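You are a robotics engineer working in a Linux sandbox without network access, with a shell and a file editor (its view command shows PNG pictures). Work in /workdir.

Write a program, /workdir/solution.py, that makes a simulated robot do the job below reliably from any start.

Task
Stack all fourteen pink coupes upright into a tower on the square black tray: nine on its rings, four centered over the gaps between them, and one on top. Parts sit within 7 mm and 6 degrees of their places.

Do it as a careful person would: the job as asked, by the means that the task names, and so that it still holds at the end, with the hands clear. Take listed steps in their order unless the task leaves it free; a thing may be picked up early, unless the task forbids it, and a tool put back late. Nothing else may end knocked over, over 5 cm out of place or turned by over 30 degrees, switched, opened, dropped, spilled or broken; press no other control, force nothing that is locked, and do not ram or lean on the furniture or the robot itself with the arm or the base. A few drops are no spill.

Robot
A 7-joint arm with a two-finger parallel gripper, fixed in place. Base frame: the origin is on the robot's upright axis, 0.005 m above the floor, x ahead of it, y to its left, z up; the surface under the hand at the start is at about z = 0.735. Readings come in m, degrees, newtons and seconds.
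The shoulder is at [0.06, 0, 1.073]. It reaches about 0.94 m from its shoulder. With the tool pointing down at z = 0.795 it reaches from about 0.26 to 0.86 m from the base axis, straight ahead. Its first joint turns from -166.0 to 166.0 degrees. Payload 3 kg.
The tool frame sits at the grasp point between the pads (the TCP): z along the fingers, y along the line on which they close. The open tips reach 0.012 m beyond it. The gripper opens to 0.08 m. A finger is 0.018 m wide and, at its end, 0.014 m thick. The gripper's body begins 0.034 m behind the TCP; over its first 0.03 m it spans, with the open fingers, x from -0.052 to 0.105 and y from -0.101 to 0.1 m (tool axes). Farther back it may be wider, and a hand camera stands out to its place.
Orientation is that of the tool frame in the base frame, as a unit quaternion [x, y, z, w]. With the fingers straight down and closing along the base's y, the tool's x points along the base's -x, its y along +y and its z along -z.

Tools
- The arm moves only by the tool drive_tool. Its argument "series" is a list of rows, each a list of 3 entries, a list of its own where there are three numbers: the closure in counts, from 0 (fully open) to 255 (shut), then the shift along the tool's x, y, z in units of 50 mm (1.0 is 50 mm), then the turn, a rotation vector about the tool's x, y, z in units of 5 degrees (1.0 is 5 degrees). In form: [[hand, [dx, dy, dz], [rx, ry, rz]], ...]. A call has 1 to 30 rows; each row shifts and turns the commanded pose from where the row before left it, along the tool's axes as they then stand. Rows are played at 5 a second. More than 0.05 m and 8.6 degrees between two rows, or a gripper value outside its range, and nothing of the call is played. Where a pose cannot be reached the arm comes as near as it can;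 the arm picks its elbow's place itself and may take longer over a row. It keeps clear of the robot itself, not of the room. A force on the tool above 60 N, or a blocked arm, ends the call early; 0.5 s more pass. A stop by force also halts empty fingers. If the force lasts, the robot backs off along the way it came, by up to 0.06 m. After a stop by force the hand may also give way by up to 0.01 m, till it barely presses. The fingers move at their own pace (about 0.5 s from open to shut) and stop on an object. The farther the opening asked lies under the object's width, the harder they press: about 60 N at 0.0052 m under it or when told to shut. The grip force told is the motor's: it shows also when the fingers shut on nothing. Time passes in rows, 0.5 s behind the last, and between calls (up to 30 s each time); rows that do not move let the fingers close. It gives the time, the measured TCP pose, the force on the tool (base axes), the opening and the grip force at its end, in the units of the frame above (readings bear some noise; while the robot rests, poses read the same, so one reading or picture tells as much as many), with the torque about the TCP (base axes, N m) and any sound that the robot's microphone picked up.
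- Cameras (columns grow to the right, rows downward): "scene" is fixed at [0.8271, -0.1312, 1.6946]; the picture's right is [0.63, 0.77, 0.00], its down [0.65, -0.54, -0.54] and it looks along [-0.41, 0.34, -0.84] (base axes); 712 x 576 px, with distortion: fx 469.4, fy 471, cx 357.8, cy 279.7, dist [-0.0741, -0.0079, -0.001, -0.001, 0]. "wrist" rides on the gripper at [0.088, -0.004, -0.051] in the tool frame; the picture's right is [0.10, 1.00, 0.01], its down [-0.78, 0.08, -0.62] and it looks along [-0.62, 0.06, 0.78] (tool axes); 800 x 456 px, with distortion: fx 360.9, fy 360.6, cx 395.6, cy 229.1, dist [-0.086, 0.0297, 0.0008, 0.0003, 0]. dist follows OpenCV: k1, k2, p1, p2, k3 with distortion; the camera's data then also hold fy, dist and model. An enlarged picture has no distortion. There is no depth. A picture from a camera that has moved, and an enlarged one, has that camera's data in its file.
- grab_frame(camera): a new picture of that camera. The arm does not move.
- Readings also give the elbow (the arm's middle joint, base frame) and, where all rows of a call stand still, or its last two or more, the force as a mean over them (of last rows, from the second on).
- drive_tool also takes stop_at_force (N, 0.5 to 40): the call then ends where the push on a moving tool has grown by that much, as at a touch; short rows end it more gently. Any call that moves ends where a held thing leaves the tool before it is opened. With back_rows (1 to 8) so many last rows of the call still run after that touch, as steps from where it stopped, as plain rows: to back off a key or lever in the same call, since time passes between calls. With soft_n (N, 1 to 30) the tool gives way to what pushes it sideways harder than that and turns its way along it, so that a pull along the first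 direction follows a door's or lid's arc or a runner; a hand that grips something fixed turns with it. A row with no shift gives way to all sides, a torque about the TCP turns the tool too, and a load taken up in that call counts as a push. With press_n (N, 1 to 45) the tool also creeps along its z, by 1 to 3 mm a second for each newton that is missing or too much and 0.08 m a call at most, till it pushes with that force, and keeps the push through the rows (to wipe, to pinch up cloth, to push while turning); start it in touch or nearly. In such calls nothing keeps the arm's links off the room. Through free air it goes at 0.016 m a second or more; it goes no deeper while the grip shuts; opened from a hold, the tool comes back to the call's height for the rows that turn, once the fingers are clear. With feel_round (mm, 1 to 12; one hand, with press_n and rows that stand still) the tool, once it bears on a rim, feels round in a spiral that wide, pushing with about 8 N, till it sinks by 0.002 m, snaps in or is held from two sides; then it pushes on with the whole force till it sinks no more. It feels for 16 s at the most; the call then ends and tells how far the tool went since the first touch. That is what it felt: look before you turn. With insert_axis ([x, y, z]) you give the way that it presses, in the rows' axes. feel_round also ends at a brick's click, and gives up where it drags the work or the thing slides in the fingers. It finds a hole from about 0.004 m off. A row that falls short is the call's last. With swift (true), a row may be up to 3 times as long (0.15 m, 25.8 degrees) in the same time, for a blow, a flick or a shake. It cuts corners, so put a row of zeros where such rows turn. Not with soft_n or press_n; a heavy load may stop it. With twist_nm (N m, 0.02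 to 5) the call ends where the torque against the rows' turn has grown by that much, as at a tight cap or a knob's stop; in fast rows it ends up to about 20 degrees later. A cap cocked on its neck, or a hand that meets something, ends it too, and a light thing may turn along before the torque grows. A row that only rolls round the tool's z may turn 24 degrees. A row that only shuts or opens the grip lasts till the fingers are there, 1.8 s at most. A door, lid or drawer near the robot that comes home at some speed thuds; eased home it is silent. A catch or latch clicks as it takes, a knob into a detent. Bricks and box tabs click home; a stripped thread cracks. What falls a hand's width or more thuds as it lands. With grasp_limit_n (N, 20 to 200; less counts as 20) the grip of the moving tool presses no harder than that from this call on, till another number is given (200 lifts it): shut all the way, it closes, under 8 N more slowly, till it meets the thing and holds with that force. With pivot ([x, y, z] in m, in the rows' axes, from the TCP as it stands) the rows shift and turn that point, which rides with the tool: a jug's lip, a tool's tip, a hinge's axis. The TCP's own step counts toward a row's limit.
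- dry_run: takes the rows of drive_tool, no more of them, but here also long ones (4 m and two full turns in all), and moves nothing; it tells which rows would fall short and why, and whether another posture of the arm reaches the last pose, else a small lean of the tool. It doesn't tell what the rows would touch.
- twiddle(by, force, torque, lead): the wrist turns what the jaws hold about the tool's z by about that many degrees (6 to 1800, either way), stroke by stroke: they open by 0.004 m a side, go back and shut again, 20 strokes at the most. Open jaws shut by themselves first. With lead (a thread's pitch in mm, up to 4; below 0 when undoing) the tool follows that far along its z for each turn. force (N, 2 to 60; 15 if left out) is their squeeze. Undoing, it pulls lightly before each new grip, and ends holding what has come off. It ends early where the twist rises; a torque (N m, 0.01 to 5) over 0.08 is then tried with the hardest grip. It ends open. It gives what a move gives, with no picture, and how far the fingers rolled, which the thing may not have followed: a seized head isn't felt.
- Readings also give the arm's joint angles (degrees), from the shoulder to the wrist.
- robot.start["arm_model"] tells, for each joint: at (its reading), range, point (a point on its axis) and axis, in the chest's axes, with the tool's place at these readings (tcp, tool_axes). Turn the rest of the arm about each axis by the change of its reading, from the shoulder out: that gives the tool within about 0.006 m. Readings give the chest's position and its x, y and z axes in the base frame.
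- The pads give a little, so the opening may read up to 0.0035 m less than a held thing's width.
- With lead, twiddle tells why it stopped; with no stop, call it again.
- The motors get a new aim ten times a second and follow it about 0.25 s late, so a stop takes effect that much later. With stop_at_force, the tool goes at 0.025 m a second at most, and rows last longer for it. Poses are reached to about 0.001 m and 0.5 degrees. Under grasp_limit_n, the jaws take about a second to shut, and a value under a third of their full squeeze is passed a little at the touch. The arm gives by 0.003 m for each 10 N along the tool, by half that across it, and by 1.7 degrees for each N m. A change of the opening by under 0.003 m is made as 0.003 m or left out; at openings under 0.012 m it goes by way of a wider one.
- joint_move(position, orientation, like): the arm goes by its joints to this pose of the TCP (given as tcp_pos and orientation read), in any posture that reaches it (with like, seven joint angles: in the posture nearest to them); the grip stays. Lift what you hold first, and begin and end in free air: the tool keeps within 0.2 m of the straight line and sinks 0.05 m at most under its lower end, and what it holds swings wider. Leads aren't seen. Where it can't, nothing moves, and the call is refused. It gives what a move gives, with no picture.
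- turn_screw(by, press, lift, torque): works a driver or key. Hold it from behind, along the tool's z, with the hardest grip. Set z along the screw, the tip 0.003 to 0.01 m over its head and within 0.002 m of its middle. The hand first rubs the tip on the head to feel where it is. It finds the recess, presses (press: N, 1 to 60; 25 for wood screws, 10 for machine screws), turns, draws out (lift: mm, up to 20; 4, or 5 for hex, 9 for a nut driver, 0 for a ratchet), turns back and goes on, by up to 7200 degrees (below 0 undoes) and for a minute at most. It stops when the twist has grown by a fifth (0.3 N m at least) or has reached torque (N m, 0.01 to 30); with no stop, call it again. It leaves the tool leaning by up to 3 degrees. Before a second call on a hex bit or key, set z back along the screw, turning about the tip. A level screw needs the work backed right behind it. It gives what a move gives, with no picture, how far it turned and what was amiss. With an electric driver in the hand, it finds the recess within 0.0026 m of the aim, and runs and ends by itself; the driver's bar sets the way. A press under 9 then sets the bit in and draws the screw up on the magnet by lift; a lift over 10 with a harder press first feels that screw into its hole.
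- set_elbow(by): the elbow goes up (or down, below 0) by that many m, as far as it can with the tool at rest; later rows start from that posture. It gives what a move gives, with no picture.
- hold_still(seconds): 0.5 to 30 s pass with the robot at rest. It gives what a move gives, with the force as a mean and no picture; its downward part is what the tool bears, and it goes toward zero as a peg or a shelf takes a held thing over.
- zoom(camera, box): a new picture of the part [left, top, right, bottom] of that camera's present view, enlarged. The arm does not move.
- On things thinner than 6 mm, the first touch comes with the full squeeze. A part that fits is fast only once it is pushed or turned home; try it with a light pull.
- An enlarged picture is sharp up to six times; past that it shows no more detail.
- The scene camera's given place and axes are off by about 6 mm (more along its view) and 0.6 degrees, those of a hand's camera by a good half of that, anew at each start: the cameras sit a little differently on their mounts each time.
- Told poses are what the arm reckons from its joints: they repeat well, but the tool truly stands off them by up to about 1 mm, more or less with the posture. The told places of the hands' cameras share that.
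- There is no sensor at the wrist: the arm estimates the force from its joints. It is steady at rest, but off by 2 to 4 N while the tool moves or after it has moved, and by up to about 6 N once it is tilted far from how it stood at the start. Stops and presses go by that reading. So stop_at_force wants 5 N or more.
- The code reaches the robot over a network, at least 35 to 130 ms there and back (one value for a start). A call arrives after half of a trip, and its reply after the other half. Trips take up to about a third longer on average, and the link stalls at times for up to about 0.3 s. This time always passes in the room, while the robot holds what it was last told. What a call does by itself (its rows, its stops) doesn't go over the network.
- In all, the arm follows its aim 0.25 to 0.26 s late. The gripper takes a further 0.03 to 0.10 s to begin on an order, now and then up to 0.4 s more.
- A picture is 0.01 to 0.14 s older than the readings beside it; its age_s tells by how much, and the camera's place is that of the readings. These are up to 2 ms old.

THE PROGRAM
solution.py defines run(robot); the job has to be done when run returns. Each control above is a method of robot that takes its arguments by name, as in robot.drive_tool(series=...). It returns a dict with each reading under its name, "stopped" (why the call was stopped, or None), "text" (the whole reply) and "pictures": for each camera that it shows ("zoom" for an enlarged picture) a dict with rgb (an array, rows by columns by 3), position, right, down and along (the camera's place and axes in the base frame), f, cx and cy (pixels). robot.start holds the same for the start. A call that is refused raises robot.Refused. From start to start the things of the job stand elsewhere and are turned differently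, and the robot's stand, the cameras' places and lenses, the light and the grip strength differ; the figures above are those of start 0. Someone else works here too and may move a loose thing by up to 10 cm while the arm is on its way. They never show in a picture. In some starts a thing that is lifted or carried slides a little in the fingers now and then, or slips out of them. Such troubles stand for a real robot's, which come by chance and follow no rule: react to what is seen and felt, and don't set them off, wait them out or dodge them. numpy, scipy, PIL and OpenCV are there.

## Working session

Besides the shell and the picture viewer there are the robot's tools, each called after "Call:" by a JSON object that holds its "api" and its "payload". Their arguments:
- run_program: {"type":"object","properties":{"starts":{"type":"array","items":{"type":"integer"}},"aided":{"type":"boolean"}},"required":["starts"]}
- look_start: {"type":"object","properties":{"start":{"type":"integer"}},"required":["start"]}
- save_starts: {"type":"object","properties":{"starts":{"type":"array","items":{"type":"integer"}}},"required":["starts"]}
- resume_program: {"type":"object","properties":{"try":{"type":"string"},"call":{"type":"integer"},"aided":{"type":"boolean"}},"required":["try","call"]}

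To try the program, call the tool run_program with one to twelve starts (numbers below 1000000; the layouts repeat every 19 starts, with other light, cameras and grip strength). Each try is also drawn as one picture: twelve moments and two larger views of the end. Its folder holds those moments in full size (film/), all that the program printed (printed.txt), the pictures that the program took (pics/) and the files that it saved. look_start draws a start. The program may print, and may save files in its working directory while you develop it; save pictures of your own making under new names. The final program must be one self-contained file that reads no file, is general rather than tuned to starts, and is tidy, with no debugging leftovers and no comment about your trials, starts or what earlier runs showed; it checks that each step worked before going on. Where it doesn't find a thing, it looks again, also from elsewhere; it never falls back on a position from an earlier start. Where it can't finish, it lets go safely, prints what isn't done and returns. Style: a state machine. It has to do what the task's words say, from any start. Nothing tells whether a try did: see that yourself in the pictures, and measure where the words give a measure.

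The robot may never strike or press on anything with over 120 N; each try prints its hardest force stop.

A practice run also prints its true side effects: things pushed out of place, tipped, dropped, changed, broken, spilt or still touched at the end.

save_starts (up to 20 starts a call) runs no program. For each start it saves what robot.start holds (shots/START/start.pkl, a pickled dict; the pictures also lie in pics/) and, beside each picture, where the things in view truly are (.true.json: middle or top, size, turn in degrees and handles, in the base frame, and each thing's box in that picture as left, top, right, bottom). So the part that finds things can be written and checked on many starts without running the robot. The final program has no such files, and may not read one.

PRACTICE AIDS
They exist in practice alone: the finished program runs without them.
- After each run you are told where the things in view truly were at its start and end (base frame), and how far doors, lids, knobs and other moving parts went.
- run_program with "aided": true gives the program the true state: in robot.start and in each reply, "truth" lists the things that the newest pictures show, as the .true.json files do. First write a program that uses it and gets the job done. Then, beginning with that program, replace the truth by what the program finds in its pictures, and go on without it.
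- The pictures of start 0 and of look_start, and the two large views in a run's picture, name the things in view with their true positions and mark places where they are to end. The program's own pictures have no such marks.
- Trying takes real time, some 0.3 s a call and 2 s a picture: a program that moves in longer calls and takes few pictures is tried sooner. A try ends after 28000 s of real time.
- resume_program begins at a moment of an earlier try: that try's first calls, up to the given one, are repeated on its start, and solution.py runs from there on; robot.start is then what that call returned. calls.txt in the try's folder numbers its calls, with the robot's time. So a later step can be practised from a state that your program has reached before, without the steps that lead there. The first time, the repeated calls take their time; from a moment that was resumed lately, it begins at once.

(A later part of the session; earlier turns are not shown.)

View /workdir/dev/sc0.png

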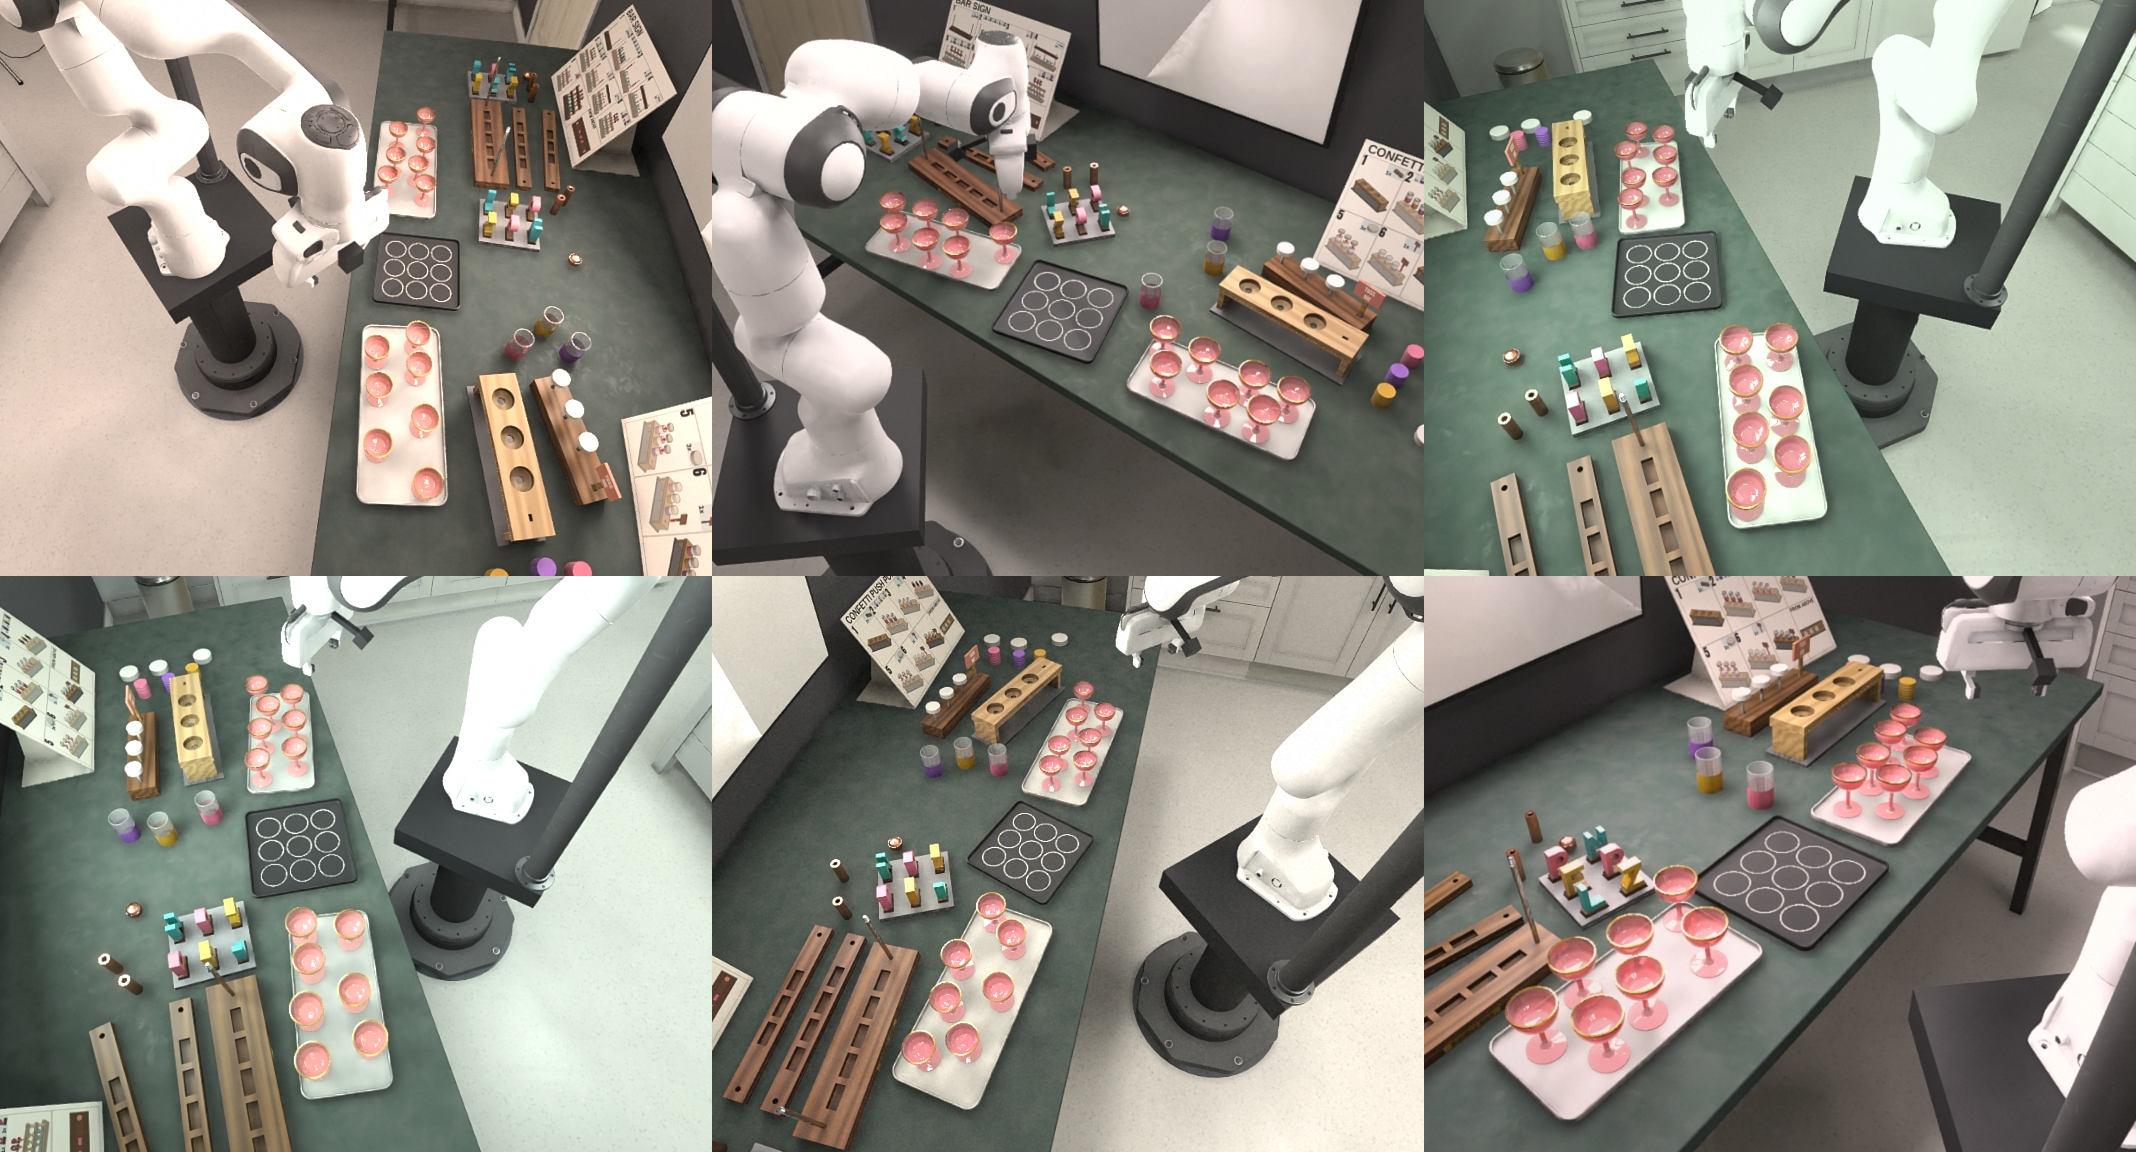

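View /workdir/dev/sc1.png

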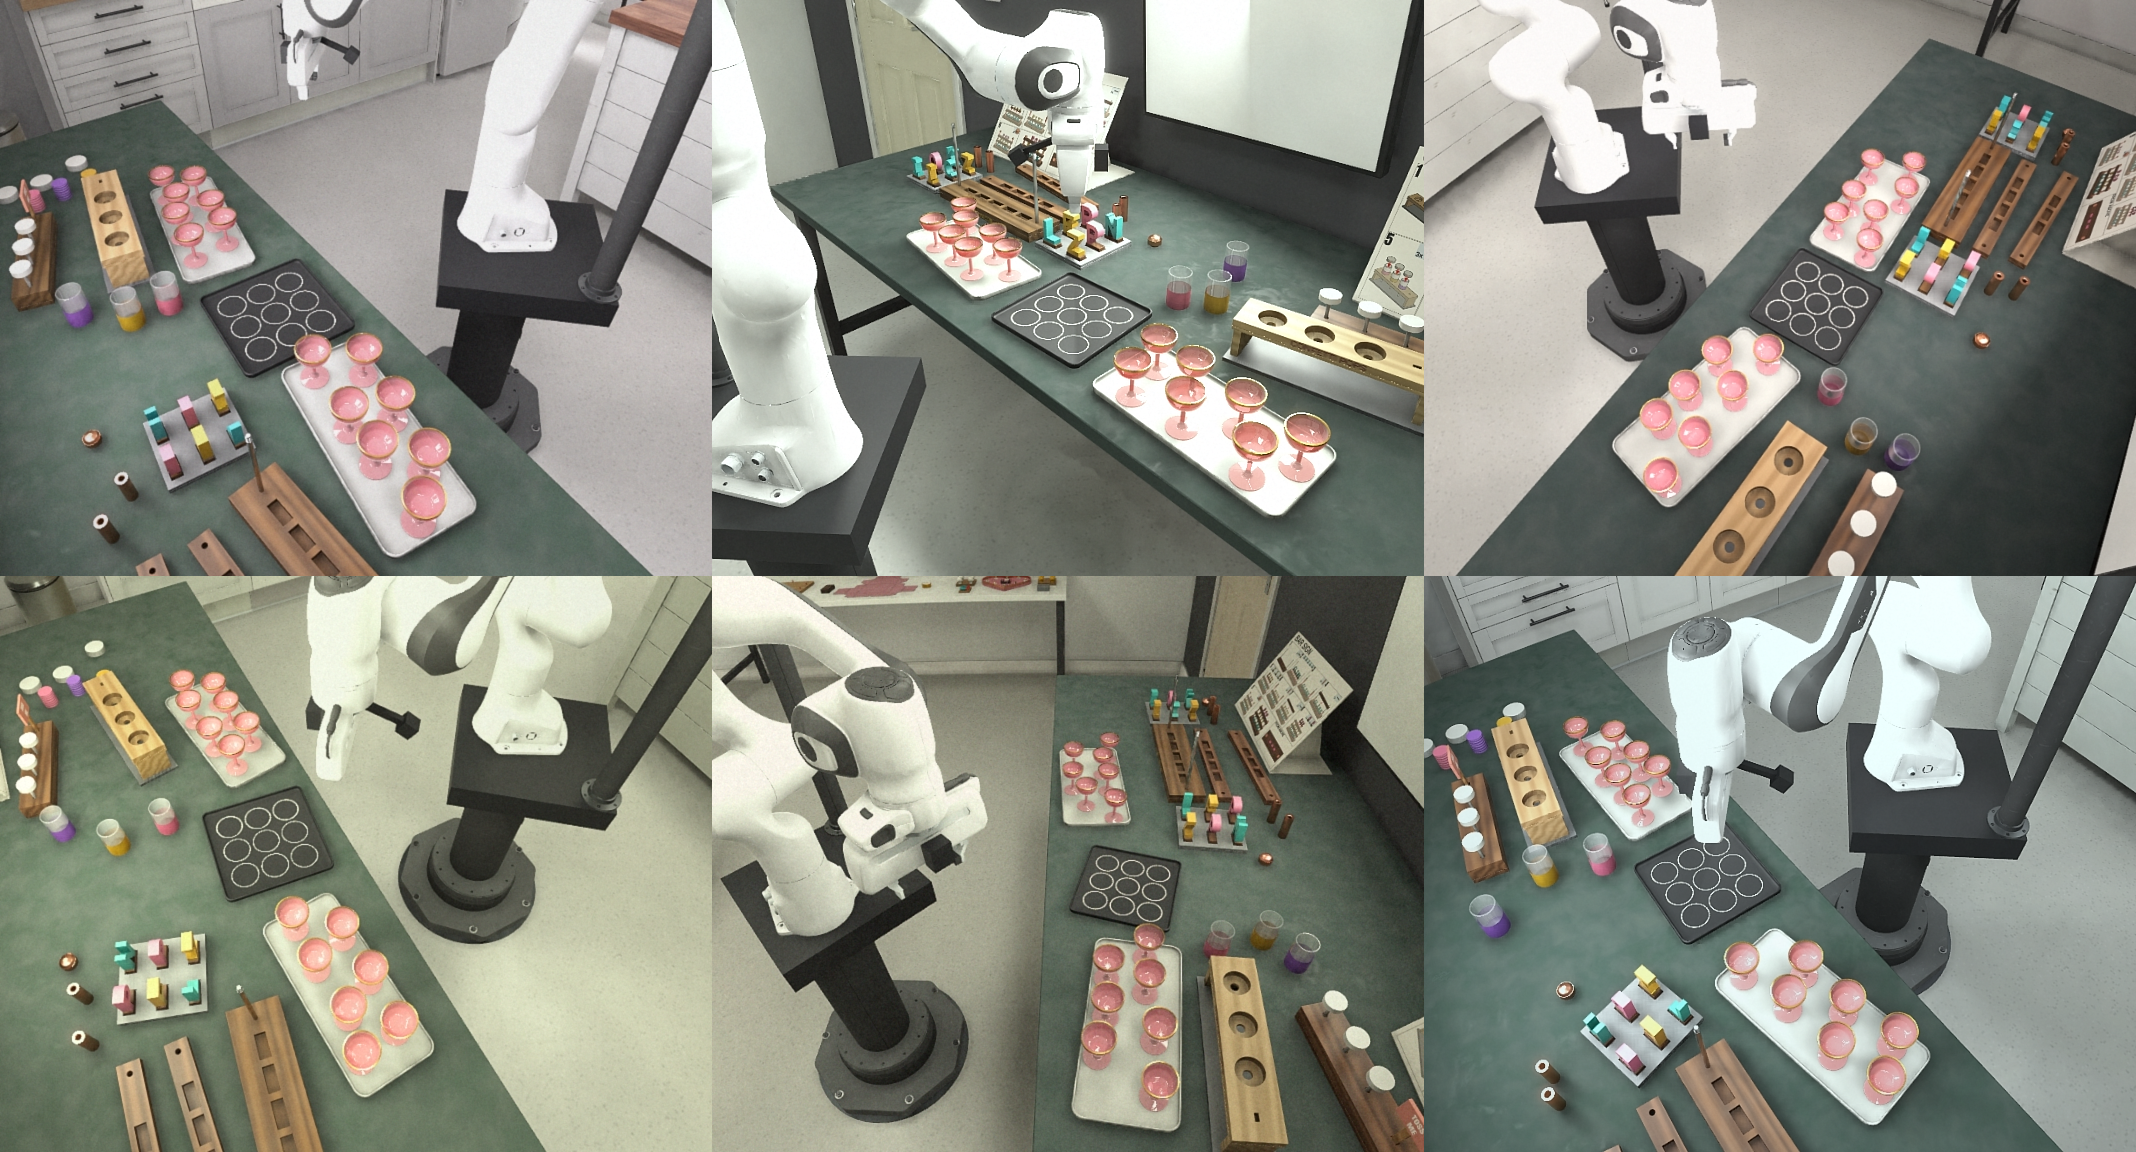

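View /workdir/dev/sc2.png

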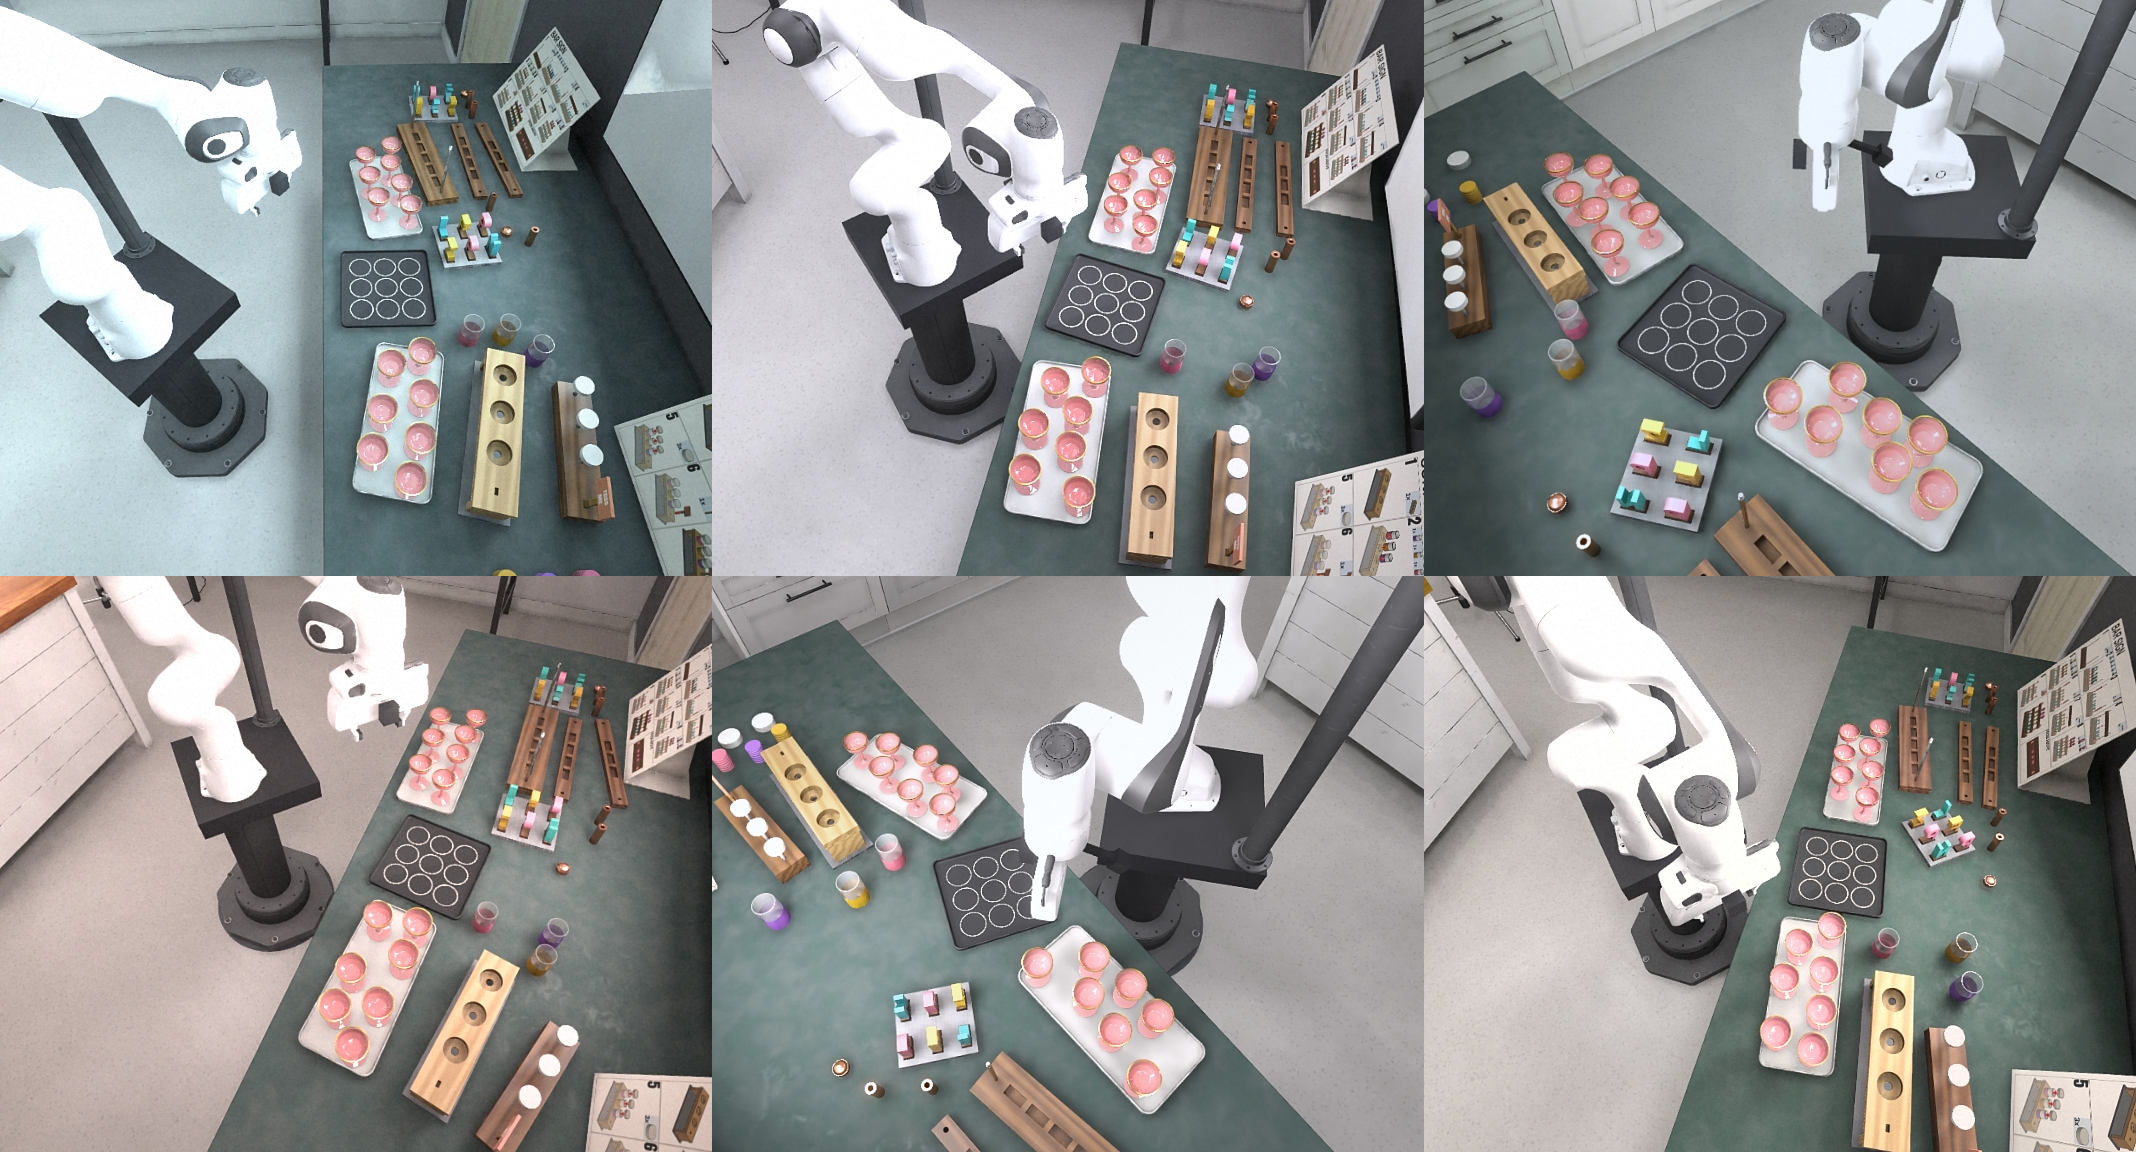

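View /workdir/dev/wr1.png

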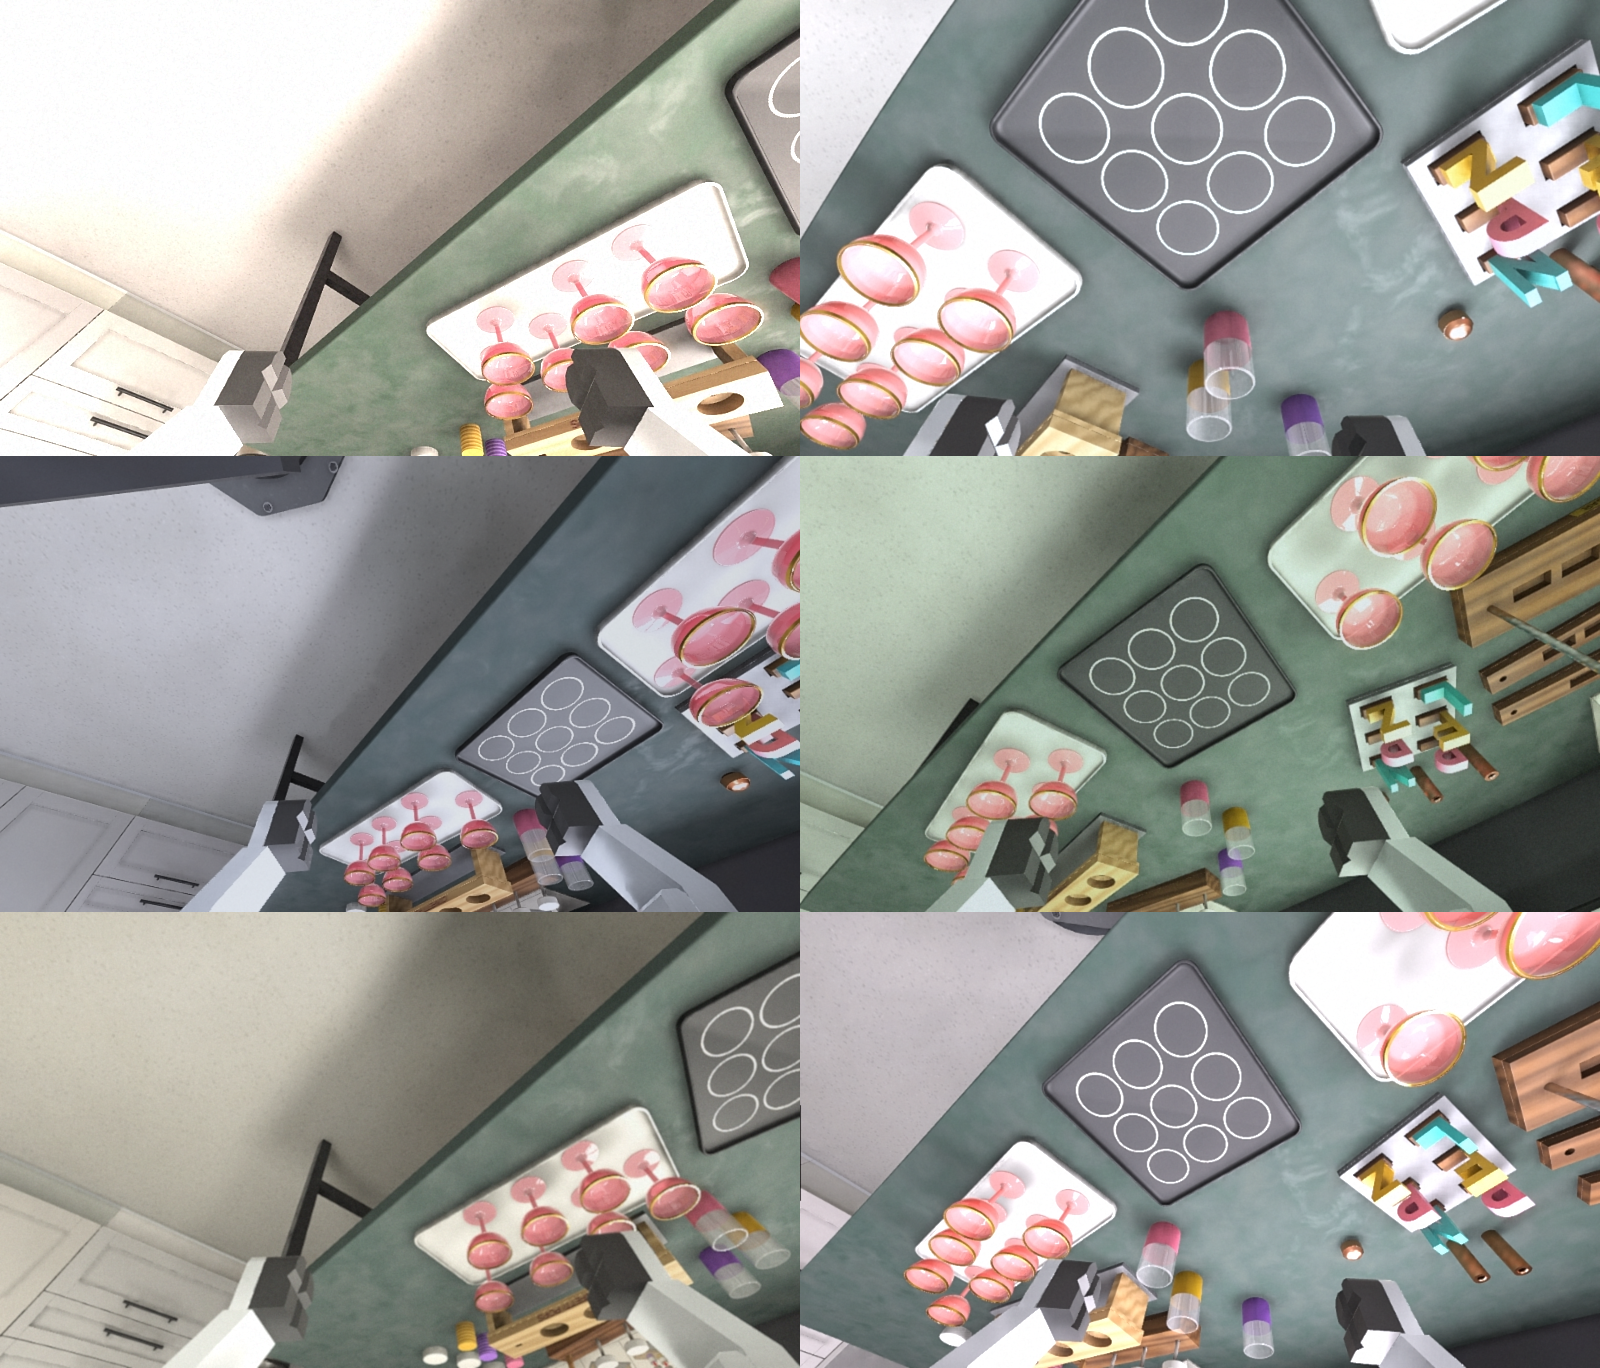

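```bash
cd /workdir; cat > dev/base.py <<'E'
import numpy as np, pickle, os
from scipy.spatial.transform import Rotation as Rot
DOWN=np.diag([-1.,1.,-1.])
def att(yaw,lean=0):
    return Rot.from_euler('z',yaw,degrees=True).as_matrix()@Rot.from_euler('y',-lean,degrees=True).as_matrix()@DOWN
class A:
    def __init__(s,robot):
        s.r=robot; s.last=robot.start; s.hand=0; s.n=0
        s.sync()
    def sync(s):
        s.p=np.array(s.last['tcp_pos'],float); s.R=Rot.from_quat(s.last['orientation']).as_matrix()
    def go(s,p,R=None,step=0.04,hand=None,**kw):
        R=s.R if R is None else R
        if hand is not None: s.hand=hand
        p=np.array(p,float)
        rv=Rot.from_matrix(s.R.T@R).as_rotvec()
        n=int(max(1,np.ceil(np.linalg.norm(p-s.p)/step),np.ceil(np.degrees(np.linalg.norm(rv))/8)))
        rows=[];Rc=s.R
        for i in range(n):
            rows.append([s.hand,(Rc.T@(p-s.p)/n/0.05).tolist(),(np.degrees(rv)/n/5).tolist()])
            Rc=Rc@Rot.from_rotvec(rv/n).as_matrix()
        for i in range(0,n,30):
            s.last=s.r.drive_tool(series=rows[i:i+30],**kw)
        s.p,s.R=p,R
        l=s.last
        e=np.array(l['tcp_pos'])-p
        er=np.degrees(Rot.from_matrix(Rot.from_quat(l['orientation']).as_matrix()@R.T).as_rotvec())
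        print('go',p.round(4),'err',(e*1000).round(1),er.round(2),'t',l['time_s'],'F',l['ft_force'],'op',l['opening'],l['gripper_force'],l['stopped'],list(l.get('pictures',{})))
        if l['stopped']: s.sync()
        return l
    def pic(s,cam='wrist',box=None,name=None):
        r=s.r.grab_frame(camera=cam) if box is None else s.r.zoom(camera=cam,box=[int(b) for b in box])
        s.n+=1
        pickle.dump(r,open(name or 'f%03d.pkl'%s.n,'wb'))
        return r
def proj(c,P):
    d=np.asarray(P)-c['position']
    x=d@c['right']/(d@c['along']);y=d@c['down']/(d@c['along'])
    k=c.get('dist',[0]*5)
    r2=x*x+y*y;g=1+k[0]*r2+k[1]*r2*r2
    xd=x*g+2*k[2]*x*y+k[3]*(r2+2*x*x);yd=y*g+k[2]*(r2+2*y*y)+2*k[3]*x*y
    return np.stack([c['f']*xd+c['cx'],c.get('fy',c['f'])*yd+c['cy']],-1)
E
cat dev/base.py > solution.py; cat >> solution.py <<'E'
def run(robot):
    print(os.getcwd(), os.listdir('.'), [a for a in dir(robot) if not a.startswith('_')])
    a=A(robot)
    T=robot.start['truth']
    print(type(T), len(T))
    c=np.array([0.548,0.17,0.81])
    u=np.array([np.cos(np.radians(45)),np.sin(np.radians(45)),0])
    r=a.go(c-0.10*u+[0,0,0.16],att(45,35))
    print(r['text']); print(r.keys())
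    r=a.go(c-0.10*u+[0,0,0.05],att(45,40))
    f=a.pic(); print(f['text'], f.keys())
    q=proj(f['pictures']['wrist'],c-[0,0,0.035])
    z=a.pic(box=[q[0]-130,max(0,q[1]-130),q[0]+130,min(455,q[1]+130)]); print(z['text'],{k:(v if k!='rgb' else v.shape) for k,v in z['pictures']['zoom'].items()})
    a.go(c-0.10*u+[0,0,0.16],att(45,35))
    a.go(c+[0,0,0.12],att(45,0)); a.pic()
    a.go(c+[0,0,0.06],att(45,0)); a.pic()
    a.go(c+[0,0,0.025],att(0,0)); a.pic()
    a.go(c+[0,0,0.025],att(-60,0)); a.pic()
    a.go(c+[0,0,-0.003],step=0.01); a.pic()
    r=a.go(a.p,hand=255,grasp_limit_n=20); print(r['text']); f=a.pic()
    def show(f):
        for t in f['truth']:
            if np.linalg.norm(np.array(t['centre'])[:2]-a.p[:2])<0.03: print('   ',t)
    show(f)
    a.go(c+[0,0,0.1],step=0.02); show(a.pic())
    print(robot.hold_still(seconds=1)['text'])
    t=np.array([0.433,0.402,0.81])
    a.go(t+[0,0,0.1],att(0)); show(a.pic())
    f=a.pic('scene'); q=proj(f['pictures']['scene'],a.p); a.pic('scene',[q[0]-60,q[1]-60,q[0]+60,q[1]+60])
    a.go(t+[0,0,0.01],step=0.02); show(a.pic())
    r=a.go(t+[0,0,-0.015],step=0.002,stop_at_force=5); print(r['text']); show(a.pic())
    a.go(a.p,hand=50); show(a.pic())
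    a.go(t+[0,0,0.1],step=0.02); show(a.pic())
    a.go([0.3,0.6,1.1],att(60)); f=a.pic(); print(f['truth'])
    a.go([0.25,0.7,1.1],att(60,15)); f=a.pic(); print(f['truth'])
    a.go([0.7,0.25,1.1],att(30,15)); f=a.pic(); print(f['truth'])
E
```

```text
(no output)
```

Call:
{"api": "run_program", "payload": {"starts": [0], "aided": true}}

```text
start 0: the program ran to its end; ended at 37 s after 38 calls; force stops 0; side effects: none; picture: runs/002_start0/film.png
truly, at the start (base frame, m): square drip tray middle [0.433, 0.402, 0.74], turned -46.0 degrees; tasting coupe middle [0.073, 0.762, 0.775], turned 119.0 degrees; tasting coupe middle [0.072, 0.653, 0.775], turned -164.0 degrees; tasting coupe middle [0.166, 0.671, 0.775], turned 57.0 degrees; tasting coupe middle [0.148, 0.576, 0.775], turned 163.0 degrees; tasting coupe middle [0.21, 0.601, 0.775], turned -144.0 degrees; tasting coupe middle [0.19, 0.511, 0.775], turned 113.0 degrees; tasting coupe middle [0.274, 0.568, 0.775], turned 148.0 degrees; tasting coupe middle [0.579, 0.257, 0.775], turned 49.0 degrees; tasting coupe middle [0.548, 0.17, 0.775], turned 93.0 degrees; tasting coupe middle [0.63, 0.213, 0.775], turned 73.0 degrees; tasting coupe middle [0.613, 0.121, 0.775], turned 26.0 degrees; tasting coupe middle [0.717, 0.147, 0.775], turned -32.0 degrees; tasting coupe middle [0.697, 0.047, 0.775], turned 38.0 degrees; tasting coupe middle [0.807, 0.072, 0.775], turned -156.0 degrees; serving tray middle [0.663, 0.143, 0.74], turned -41.0 degrees
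truly, at the end (base frame, m): square drip tray middle [0.433, 0.402, 0.74], turned -46.0 degrees; tasting coupe middle [0.073, 0.762, 0.775], turned 119.0 degrees; tasting coupe middle [0.072, 0.653, 0.775], turned -164.0 degrees; tasting coupe middle [0.148, 0.576, 0.775], turned 163.0 degrees; tasting coupe middle [0.19, 0.511, 0.775], turned 113.0 degrees; tasting coupe middle [0.579, 0.257, 0.775], turned 49.0 degrees; tasting coupe middle [0.432, 0.402, 0.774], turned 153.0 degrees; tasting coupe middle [0.63, 0.213, 0.775], turned 73.0 degrees; tasting coupe middle [0.613, 0.121, 0.775], turned 26.0 degrees; tasting coupe middle [0.717, 0.147, 0.775], turned -32.0 degrees; tasting coupe middle [0.697, 0.047, 0.775], turned 38.0 degrees; tasting coupe middle [0.807, 0.072, 0.775], turned -156.0 degrees; plunger middle [0.835, 0.41, 0.78], turned 152.0 degrees; push pop stand middle [0.868, 0.232, 0.774], turned -35.0 degrees; plunger middle [0.892, 0.38, 0.78], turned 152.0 degrees; serving tray middle [0.663, 0.143, 0.74], turned -41.0 degrees
': [0.502, 0.661, 0.772], 'size': [0.042, 0.019, 0.062], 'yaw': -48.0, 'tilt': 0, 'foot_top_z': [0.741, 0.803]}]
go [0.7  0.25 1.1 ] err [-1.2 -0.5  1.8] [-0.35 -0.31 -0.14] t 36.6 F [-0.2, -1.0, 0.6] op 0.0647 0.1 None []
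[{'name': 'square drip tray', 'centre': [0.433, 0.402, 0.74], 'size': [0.206, 0.206, 0.011], 'yaw': -46.0, 'tilt': 0, 'foot_top_z': [0.735, 0.746]}, {'name': 'tasting coupe', 'centre': [0.19, 0.511, 0.775], 'size': [0.054, 0.054, 0.07], 'yaw': 113.0, 'tilt': 0, 'foot_top_z': [0.74, 0.81]}, {'name': 'tasting coupe', 'centre': [0.579, 0.257, 0.775], 'size': [0.054, 0.054, 0.07], 'yaw': 49.0, 'tilt': 0, 'foot_top_z': [0.74, 0.81]}, {'name': 'tasting coupe', 'centre': [0.432, 0.402, 0.774], 'size': [0.054, 0.054, 0.07], 'yaw': 153.0, 'tilt': 0, 'foot_top_z': [0.738, 0.809]}, {'name': 'tasting coupe', 'centre': [0.63, 0.213, 0.775], 'size': [0.054, 0.054, 0.07], 'yaw': 73.0, 'tilt': 0, 'foot_top_z': [0.74, 0.81]}, {'name': 'tasting coupe', 'centre': [0.613, 0.121, 0.775], 'size': [0.054, 0.054, 0.07], 'yaw': 26.0, 'tilt': 0, 'foot_top_z': [0.74, 0.81]}, {'name': 'tasting coupe', 'centre': [0.717, 0.147, 0.775], 'size': [0.054, 0.054, 0.07], 'yaw': -32.0, 'tilt': 0, 'foot_top_z': [0.74, 0.81]}, {'name': 'tasting coupe', 'centre': [0.697, 0.047, 0.775], 'size': [0.054, 0.054, 0.07], 'yaw': 38.0, 'tilt': 0, 'foot_top_z': [0.74, 0.81]}, {'name': 'tasting coupe', 'centre': [0.807, 0.072, 0.775], 'size': [0.054, 0.054, 0.07], 'yaw': -156.0, 'tilt': 0, 'foot_top_z': [0.74, 0.81]}, {'name': 'plunger', 'centre': [0.835, 0.41, 0.78], 'size': [0.036, 0.036, 0.072], 'yaw': 152.0, 'tilt': 2, 'foot_top_z': [0.743, 0.817]}, {'name': 'push pop stand', 'centre': [0.868, 0.232, 0.774], 'size': [0.306, 0.093, 0.079], 'yaw': -35.0, 'tilt': 0, 'foot_top_z': [0.735, 0.814]}, {'name': 'plunger', 'centre': [0.892, 0.38, 0.78], 'size': [0.036, 0.036, 0.072], 'yaw': 152.0, 'tilt': 2, 'foot_top_z': [0.743, 0.817]}, {'name': 'serving tray', 'centre': [0.663, 0.143, 0.74], 'size': [0.373, 0.172, 0.012],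 'yaw': -41.0, 'tilt': 0, 'foot_top_z': [0.735, 0.746]}, {'name': 'pink tube', 'centre': [0.726, 0.427, 0.77], 'size': [0.044, 0.044, 0.07], 'yaw': -43.0, 'tilt': 0, 'foot_top_z': [0.735, 0.804]}, {'name': 'plunger', 'centre': [0.95, 0.35, 0.78], 'size': [0.036, 0.036, 0.072], 'yaw': 152.0, 'tilt': 2, 'foot_top_z': [0.743, 0.817]}, {'name': 'party flag', 'centre': [1.016, 0.312, 0.798], 'size': [0.061, 0.006, 0.109], 'yaw': -28.0, 'tilt': 2, 'foot_top_z': [0.744, 0.853]}]
```

```bash
cd /workdir/runs/002_start0; ls . pics; cut -c1-420 printed.txt | head -120; grep -o "{'name': '[a-z ]*\(rod\|post\|base\|sign\)[a-z ]*'[^}]*}" printed.txt | sort -u; head -5 calls.txt | cut -c1-300
```

```text
.:
calls.txt
f001.pkl
f002.pkl
f003.pkl
f004.pkl
f005.pkl
f006.pkl
f007.pkl
f008.pkl
f009.pkl
f010.pkl
f011.pkl
f012.pkl
f013.pkl
f014.pkl
f015.pkl
f016.pkl
f017.pkl
f018.pkl
f019.pkl
film
film.png
pics
printed.txt
solution.py

pics:
000_scene.json
000_scene.png
000_wrist.json
000_wrist.png
003_wrist.json
003_wrist.png
004_zoom.json
004_zoom.png
008_wrist.json
008_wrist.png
010_wrist.json
010_wrist.png
012_wrist.json
012_wrist.png
014_wrist.json
014_wrist.png
017_wrist.json
017_wrist.png
019_wrist.json
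019_wrist.png
022_wrist.json
022_wrist.png
025_wrist.json
025_wrist.png
026_scene.json
026_scene.png
027_zoom.json
027_zoom.png
029_wrist.json
029_wrist.png
031_wrist.json
031_wrist.png
034_wrist.json
034_wrist.png
036_wrist.json
036_wrist.png
038_wrist.json
038_wrist.png
041_wrist.json
041_wrist.png
043_wrist.json
043_wrist.png
/workdir/runs/002_start0 ['.link', 'solution.py', 'printed.txt', 'pics'] ['Refused', 'start']
<class 'list'> 16
go [0.4773 0.0993 0.97  ] err [-0.6  0.   0.1] [ 0.06 -0.43  0.35] t 2.1 F [0.6, -1.1, 1.9] op 0.08 0.1 None []
time_s: 2.1
tcp_pos: [0.4767, 0.0993, 0.9701]
orientation: [-0.368, 0.879, 0.115, 0.281]
ft_force: [0.6, -1.1, 1.9]
ft_torque: [0.12, 0.32, 0.15]
opening: 0.08
gripper_force: 0.1
joint angles: [59.0, -25.5, -48.4, 165.5, 25.8, 2.8, -62.3]
elbow: [0.0679, -0.1059, 1.382]
joints allow a turn about the tool's z of: [210.0, -220.0]
chest position: [0.0002, -0.0, 1.0729]
chest axes: [[1.0, 0.0, -0.0001], [0.0, 1.0, 0.0001], [0.0001, -0.0001, 1.0]]
dict_keys(['stopped', 'text', 'time_s', 'tcp_pos', 'orientation', 'ft_force', 'ft_torque', 'opening', 'gripper_force', 'joint angles', 'elbow', "joints allow a turn about the tool's z of", 'chest position', 'chest axes', 'truth', 'pictures'])
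go [0.4773 0.0993 0.86  ] err [ 0.5 -0.1  0.3] [-0.06 -0.07  0.29] t 3.4 F [-0.5, -0.1, 0.4] op 0.08 0.1 None []
taken dict_keys(['stopped', 'text', 'taken', 'truth', 'pictures'])
1.70 times; it has an f, cx and cy of its own {'position': array([0.4106, 0.0254, 0.8431]), 'right': array([-0.7588,  0.6477, -0.0683]), 'down': array([0.0808, 0.1977, 0.9769]), 'along': array([ 0.6462,  0.7358, -0.2024]), 'f': 613.0, 'cx': 420.8, 'cy': 311.1, 'age_s': 0.078, 'rgb': (454, 800, 3)}
go [0.4773 0.0993 0.97  ] err [-0.1  0.  -0.2] [-0.21  0.4   0.11] t 4.6 F [0.6, -0.5, -0.3] op 0.08 0.0 None []
go [0.548 0.17  0.93 ] err [-0.1  0.2  0.3] [-0.11 -0.04 -0.18] t 6.2 F [0.9, 0.6, 0.9] op 0.08 0.0 None []
go [0.548 0.17  0.87 ] err [ 0.4  0.5 -0.1] [ 0.04 -0.11 -0.23] t 7.2 F [0.0, -0.2, 0.3] op 0.08 0.0 None []
go [0.548 0.17  0.835] err [ 0.5 -0.1  0.6] [ 0.11  0.   -0.11] t 9.0 F [0.5, -0.2, 0.8] op 0.08 0.0 None []
go [0.548 0.17  0.835] err [0.5 0.3 0.5] [ 0.   0.  -0.1] t 11.2 F [0.9, -1.1, 0.5] op 0.08 0.1 None []
go [0.548 0.17  0.807] err [ 0.5 -0.2  0.1] [0.  0.  0.1] t 12.4 F [0.4, -0.4, 0.4] op 0.08 0.0 None []
go [0.548 0.17  0.807] err [ 0.4 -0.2  0.3] [0.  0.  0.1] t 15.0 F [0.2, -0.4, 0.4] op 0.0537 16.8 None []
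time_s: 15.0
tcp_pos: [0.5484, 0.1698, 0.8073]
orientation: [0.499, 0.866, 0.0, 0.0]
ft_force: [0.2, -0.4, 0.4]
mean force: [0.26, -0.42, 0.34]
ft_torque: [-0.04, 0.22, 0.1]
opening: 0.0537
gripper_force: 16.8
joint angles: [57.8, 28.7, -35.1, 131.5, 34.9, 28.9, 54.6]
elbow: [0.213, 0.1531, 1.318]
joints allow a turn about the tool's z of: [80.0, -330.0]
chest position: [0.0001, -0.0, 1.0729]
chest axes: [[1.0, 0.0, 0.0], [0.0, 1.0, 0.0], [0.0, 0.0, 1.0]]
    {'name': 'tasting coupe', 'centre': [0.548, 0.17, 0.775], 'size': [0.054, 0.054, 0.07], 'yaw': 93.0, 'tilt': 0, 'foot_top_z': [0.74, 0.81]}
go [0.548 0.17  0.91 ] err [-0.3 -0.2  0.7] [0.  0.  0.1] t 16.8 F [0.1, 0.8, 0.1] op 0.0537 16.4 None []
    {'name': 'tasting coupe', 'centre': [0.548, 0.17, 0.878], 'size': [0.054, 0.054, 0.07], 'yaw': 93.0, 'tilt': 0, 'foot_top_z': [0.843, 0.913]}
time_s: 18.6
tcp_pos: [0.548, 0.1695, 0.9106]
orientation: [0.499, 0.866, 0.0, 0.0]
ft_force: [0.3, 0.6, 0.3]
mean force: [0.23, 0.65, 0.31]
ft_torque: [-0.13, 0.07, 0.02]
opening: 0.0537
gripper_force: 16.7
joint angles: [68.0, 13.4, -48.4, 133.4, 16.1, 38.7, 67.7]
elbow: [0.1649, 0.0939, 1.368]
chest position: [0.0001, -0.0, 1.0729]
chest axes: [[1.0, 0.0, 0.0], [0.0, 1.0, 0.0], [0.0, 0.0, 1.0]]
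go [0.433 0.402 0.91 ] err [-0.3 -0.4  0.8] [0.   0.23 0.34] t 20.8 F [1.4, -0.6, -0.6] op 0.0537 16.9 None []
    {'name': 'square drip tray', 'centre': [0.433, 0.402, 0.74], 'size': [0.206, 0.206, 0.011], 'yaw': -46.0, 'tilt': 0, 'foot_top_z': [0.735, 0.746]}
    {'name': 'tasting coupe', 'centre': [0.432, 0.401, 0.878], 'size': [0.054, 0.054, 0.07], 'yaw': 153.0, 'tilt': 0, 'foot_top_z': [0.843, 0.913]}
go [0.433 0.402 0.82 ] err [0.3 0.  0.8] [0.11 0.23 0.11] t 22.5 F [1.2, 0.1, 1.0] op 0.0537 16.4 None []
    {'name': 'square drip tray', 'centre': [0.433, 0.402, 0.74], 'size': [0.206, 0.206, 0.011], 'yaw': -46.0, 'tilt': 0, 'foot_top_z': [0.735, 0.746]}
    {'name': 'tasting coupe', 'centre': [0.433, 0.402, 0.788], 'size': [0.054, 0.054, 0.07], 'yaw': 153.0, 'tilt': 0, 'foot_top_z': [0.753, 0.823]}
go [0.433 0.402 0.795] err [-0.3  0.  11.2] [0.11 0.23 0.23] t 25.1 F [0.7, -1.2, 2.0] op 0.0537 17.2 stopped in row 10: the force on the tool changed by as much as was asked; the commanded pose now lies on the row's line, as far along as the tool got []
time_s: 25.1
tcp_pos: [0.4327, 0.402, 0.8062]
orientation: [-0.002, 1.0, 0.001, -0.002]
ft_force: [0.7, -1.2, 2.0]
ft_torque: [0.08, 0.26, -0.08]
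opening: 0.0537
gripper_force: 17.2
joint angles: [72.6, 29.1, -23.7, 126.0, 24.0, 29.2, 30.2]
elbow: [0.1569, 0.1998, 1.312]
joints allow a turn about the tool's z of: [110.0, -300.0]
chest position: [0.0001, -0.0, 1.0729]
chest axes: [[1.0, 0.0, 0.0], [0.0, 1.0, 0.0], [0.0, 0.0, 1.0]]
stopped in row 10: the force on the tool changed by as much as was asked; the commanded pose now lies on the row's line, as far along as the tool got
    {'name': 'square drip tray', 'centre': [0.433, 0.402, 0.74], 'size': [0.206, 0.206, 0.011], 'yaw': -46.0, 'tilt': 0, 'foot_top_z': [0.735, 0.746]}
    {'name': 'tasting coupe', 'centre': [0.432, 0.402, 0.774], 'size': [0.054, 0.054, 0.07], 'yaw': 153.0, 'tilt': 0, 'foot_top_z': [0.738, 0.809]}
go [0.4327 0.402  0.8062] err [0. 0. 0.] [0. 0. 0.] t 26.1 F [1.0, -0.9, 1.2] op 0.0647 0.1 None []
    {'name': 'square drip tray', 'centre': [0.433, 0.402, 0.74], 'size': [0.206, 0.206, 0.011], 'yaw': -46.0, 'tilt': 0, 'foot_top_z': [0.735, 0.746]}
    {'name': 'tasting coupe', 'centre': [0.432, 0.402, 0.774], 'size': [0.054, 0.054, 0.07], 'yaw': 153.0, 'tilt': 0, 'foot_top_z': [0.738, 0.809]}
go [0.433 0.402 0.91 ] err [-0.5 -0.6  0.1] [0. 0. 0.] t 27.9 F [0.8, -0.7, 1.4] op 0.0647 0.0 None []
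    {'name': 'square drip tray', 'centre': [0.433, 0.402, 0.74], 'size': [0.206, 0.206, 0.011], 'yaw': -46.0, 'tilt': 0, 'foot_top_z': [0.735, 0.746]}
    {'name': 'tasting coupe', 'centre': [0.432, 0.402, 0.774], 'size': [0.054, 0.054, 0.07], 'yaw': 153.0, 'tilt': 0, 'foot_top_z': [0.738, 0.809]}
go [0.3 0.6 1.1] err [ 0.   0.3 -1.5] [ 0.07 -0.36 -0.1 ] t 30.9 F [0.6, 1.2, 1.4] op 0.0647 0.1 None []
[{'name': 'square drip tray', 'centre': [0.433, 0.402, 0.74], 'size': [0.206, 0.206, 0.011], 'yaw': -46.0, 'tilt': 0, 'foot_top_z': [0.735, 0.746]}, {'name': 'tasting coupe', 'centre': [0.073, 0.762, 0.775], 'size': [0.054, 0.054, 0.07], 'yaw': 119.0, 'tilt': 0, 'foot_top_z': [0.74, 0.81]}, {'name': 'tasting coupe', 'centre': [0.072, 0.653, 0.775], 'size': [0.054, 0.054, 0.07], 'yaw': -164.0, 'tilt': 0, 'foot_top_z':
go [0.25 0.7  1.1 ] err [ 0.2  1.3 -1.3] [-0.26 -0.27 -0.14] t 32.1 F [1.2, -1.2, 0.3] op 0.0647 0.1 None []
[{'name': 'square drip tray', 'centre': [0.433, 0.402, 0.74], 'size': [0.206, 0.206, 0.011], 'yaw': -46.0, 'tilt': 0, 'foot_top_z': [0.735, 0.746]}, {'name': 'tasting coupe', 'centre': [0.19, 0.511, 0.775], 'size': [0.054, 0.054, 0.07], 'yaw': 113.0, 'tilt': 0, 'foot_top_z': [0.74, 0.81]}, {'name': 'tasting coupe', 'centre': [0.579, 0.257, 0.775], 'size': [0.054, 0.054, 0.07], 'yaw': 49.0, 'tilt': 0, 'foot_top_z': [0
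go [0.7  0.25 1.1 ] err [-1.2 -0.5  1.8] [-0.35 -0.31 -0.14] t 36.6 F [-0.2, -1.0, 0.6] op 0.0647 0.1 None []
[{'name': 'square drip tray', 'centre': [0.433, 0.402, 0.74], 'size': [0.206, 0.206, 0.011], 'yaw': -46.0, 'tilt': 0, 'foot_top_z': [0.735, 0.746]}, {'name': 'tasting coupe', 'centre': [0.19, 0.511, 0.775], 'size': [0.054, 0.054, 0.07], 'yaw': 113.0, 'tilt': 0, 'foot_top_z': [0.74, 0.81]}, {'name': 'tasting coupe', 'centre': [0.579, 0.257, 0.775], 'size': [0.054, 0.054, 0.07], 'yaw': 49.0, 'tilt': 0, 'foot_top_z': [0
{'name': 'sign base', 'centre': [0.227, 0.884, 0.831], 'size': [0.367, 0.094, 0.193], 'yaw': -45.0, 'tilt': 0, 'foot_top_z': [0.735, 0.928]}
1 2.1 s drive_tool
2 3.4 s drive_tool
3 3.4 s grab_frame
4 3.4 s zoom
5 4.6 s drive_tool
```

```bash
cd /workdir; cat > dev/mont.py <<'E'
import sys,cv2,numpy as np
out,cols,w=sys.argv[1],int(sys.argv[2]),int(sys.argv[3])
ims=[]
for f in sys.argv[4:]:
    im=cv2.imread(f); im=cv2.resize(im,(w,int(im.shape[0]*w/im.shape[1])),interpolation=cv2.INTER_AREA)
    cv2.putText(im,f.split('/')[-1],(3,14),0,.5,(0,0,255),1); ims.append(im)
rows=[]
for i in range(0,len(ims),cols):
    a=ims[i:i+cols];h=max(x.shape[0] for x in a)
    a=[np.pad(x,((0,h-x.shape[0]),(0,0),(0,0))) for x in a]
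    while len(a)<cols:a.append(a[0]*0)
    rows.append(np.hstack(a))
cv2.imwrite(out,np.vstack(rows))
E
cd runs/002_start0/pics; python3 /workdir/dev/mont.py /workdir/dev/m.png 2 800 004_zoom.png 008_wrist.png 010_wrist.png 017_wrist.png 025_wrist.png 031_wrist.png 027_zoom.png 041_wrist.png
```

```text
(no output)
```

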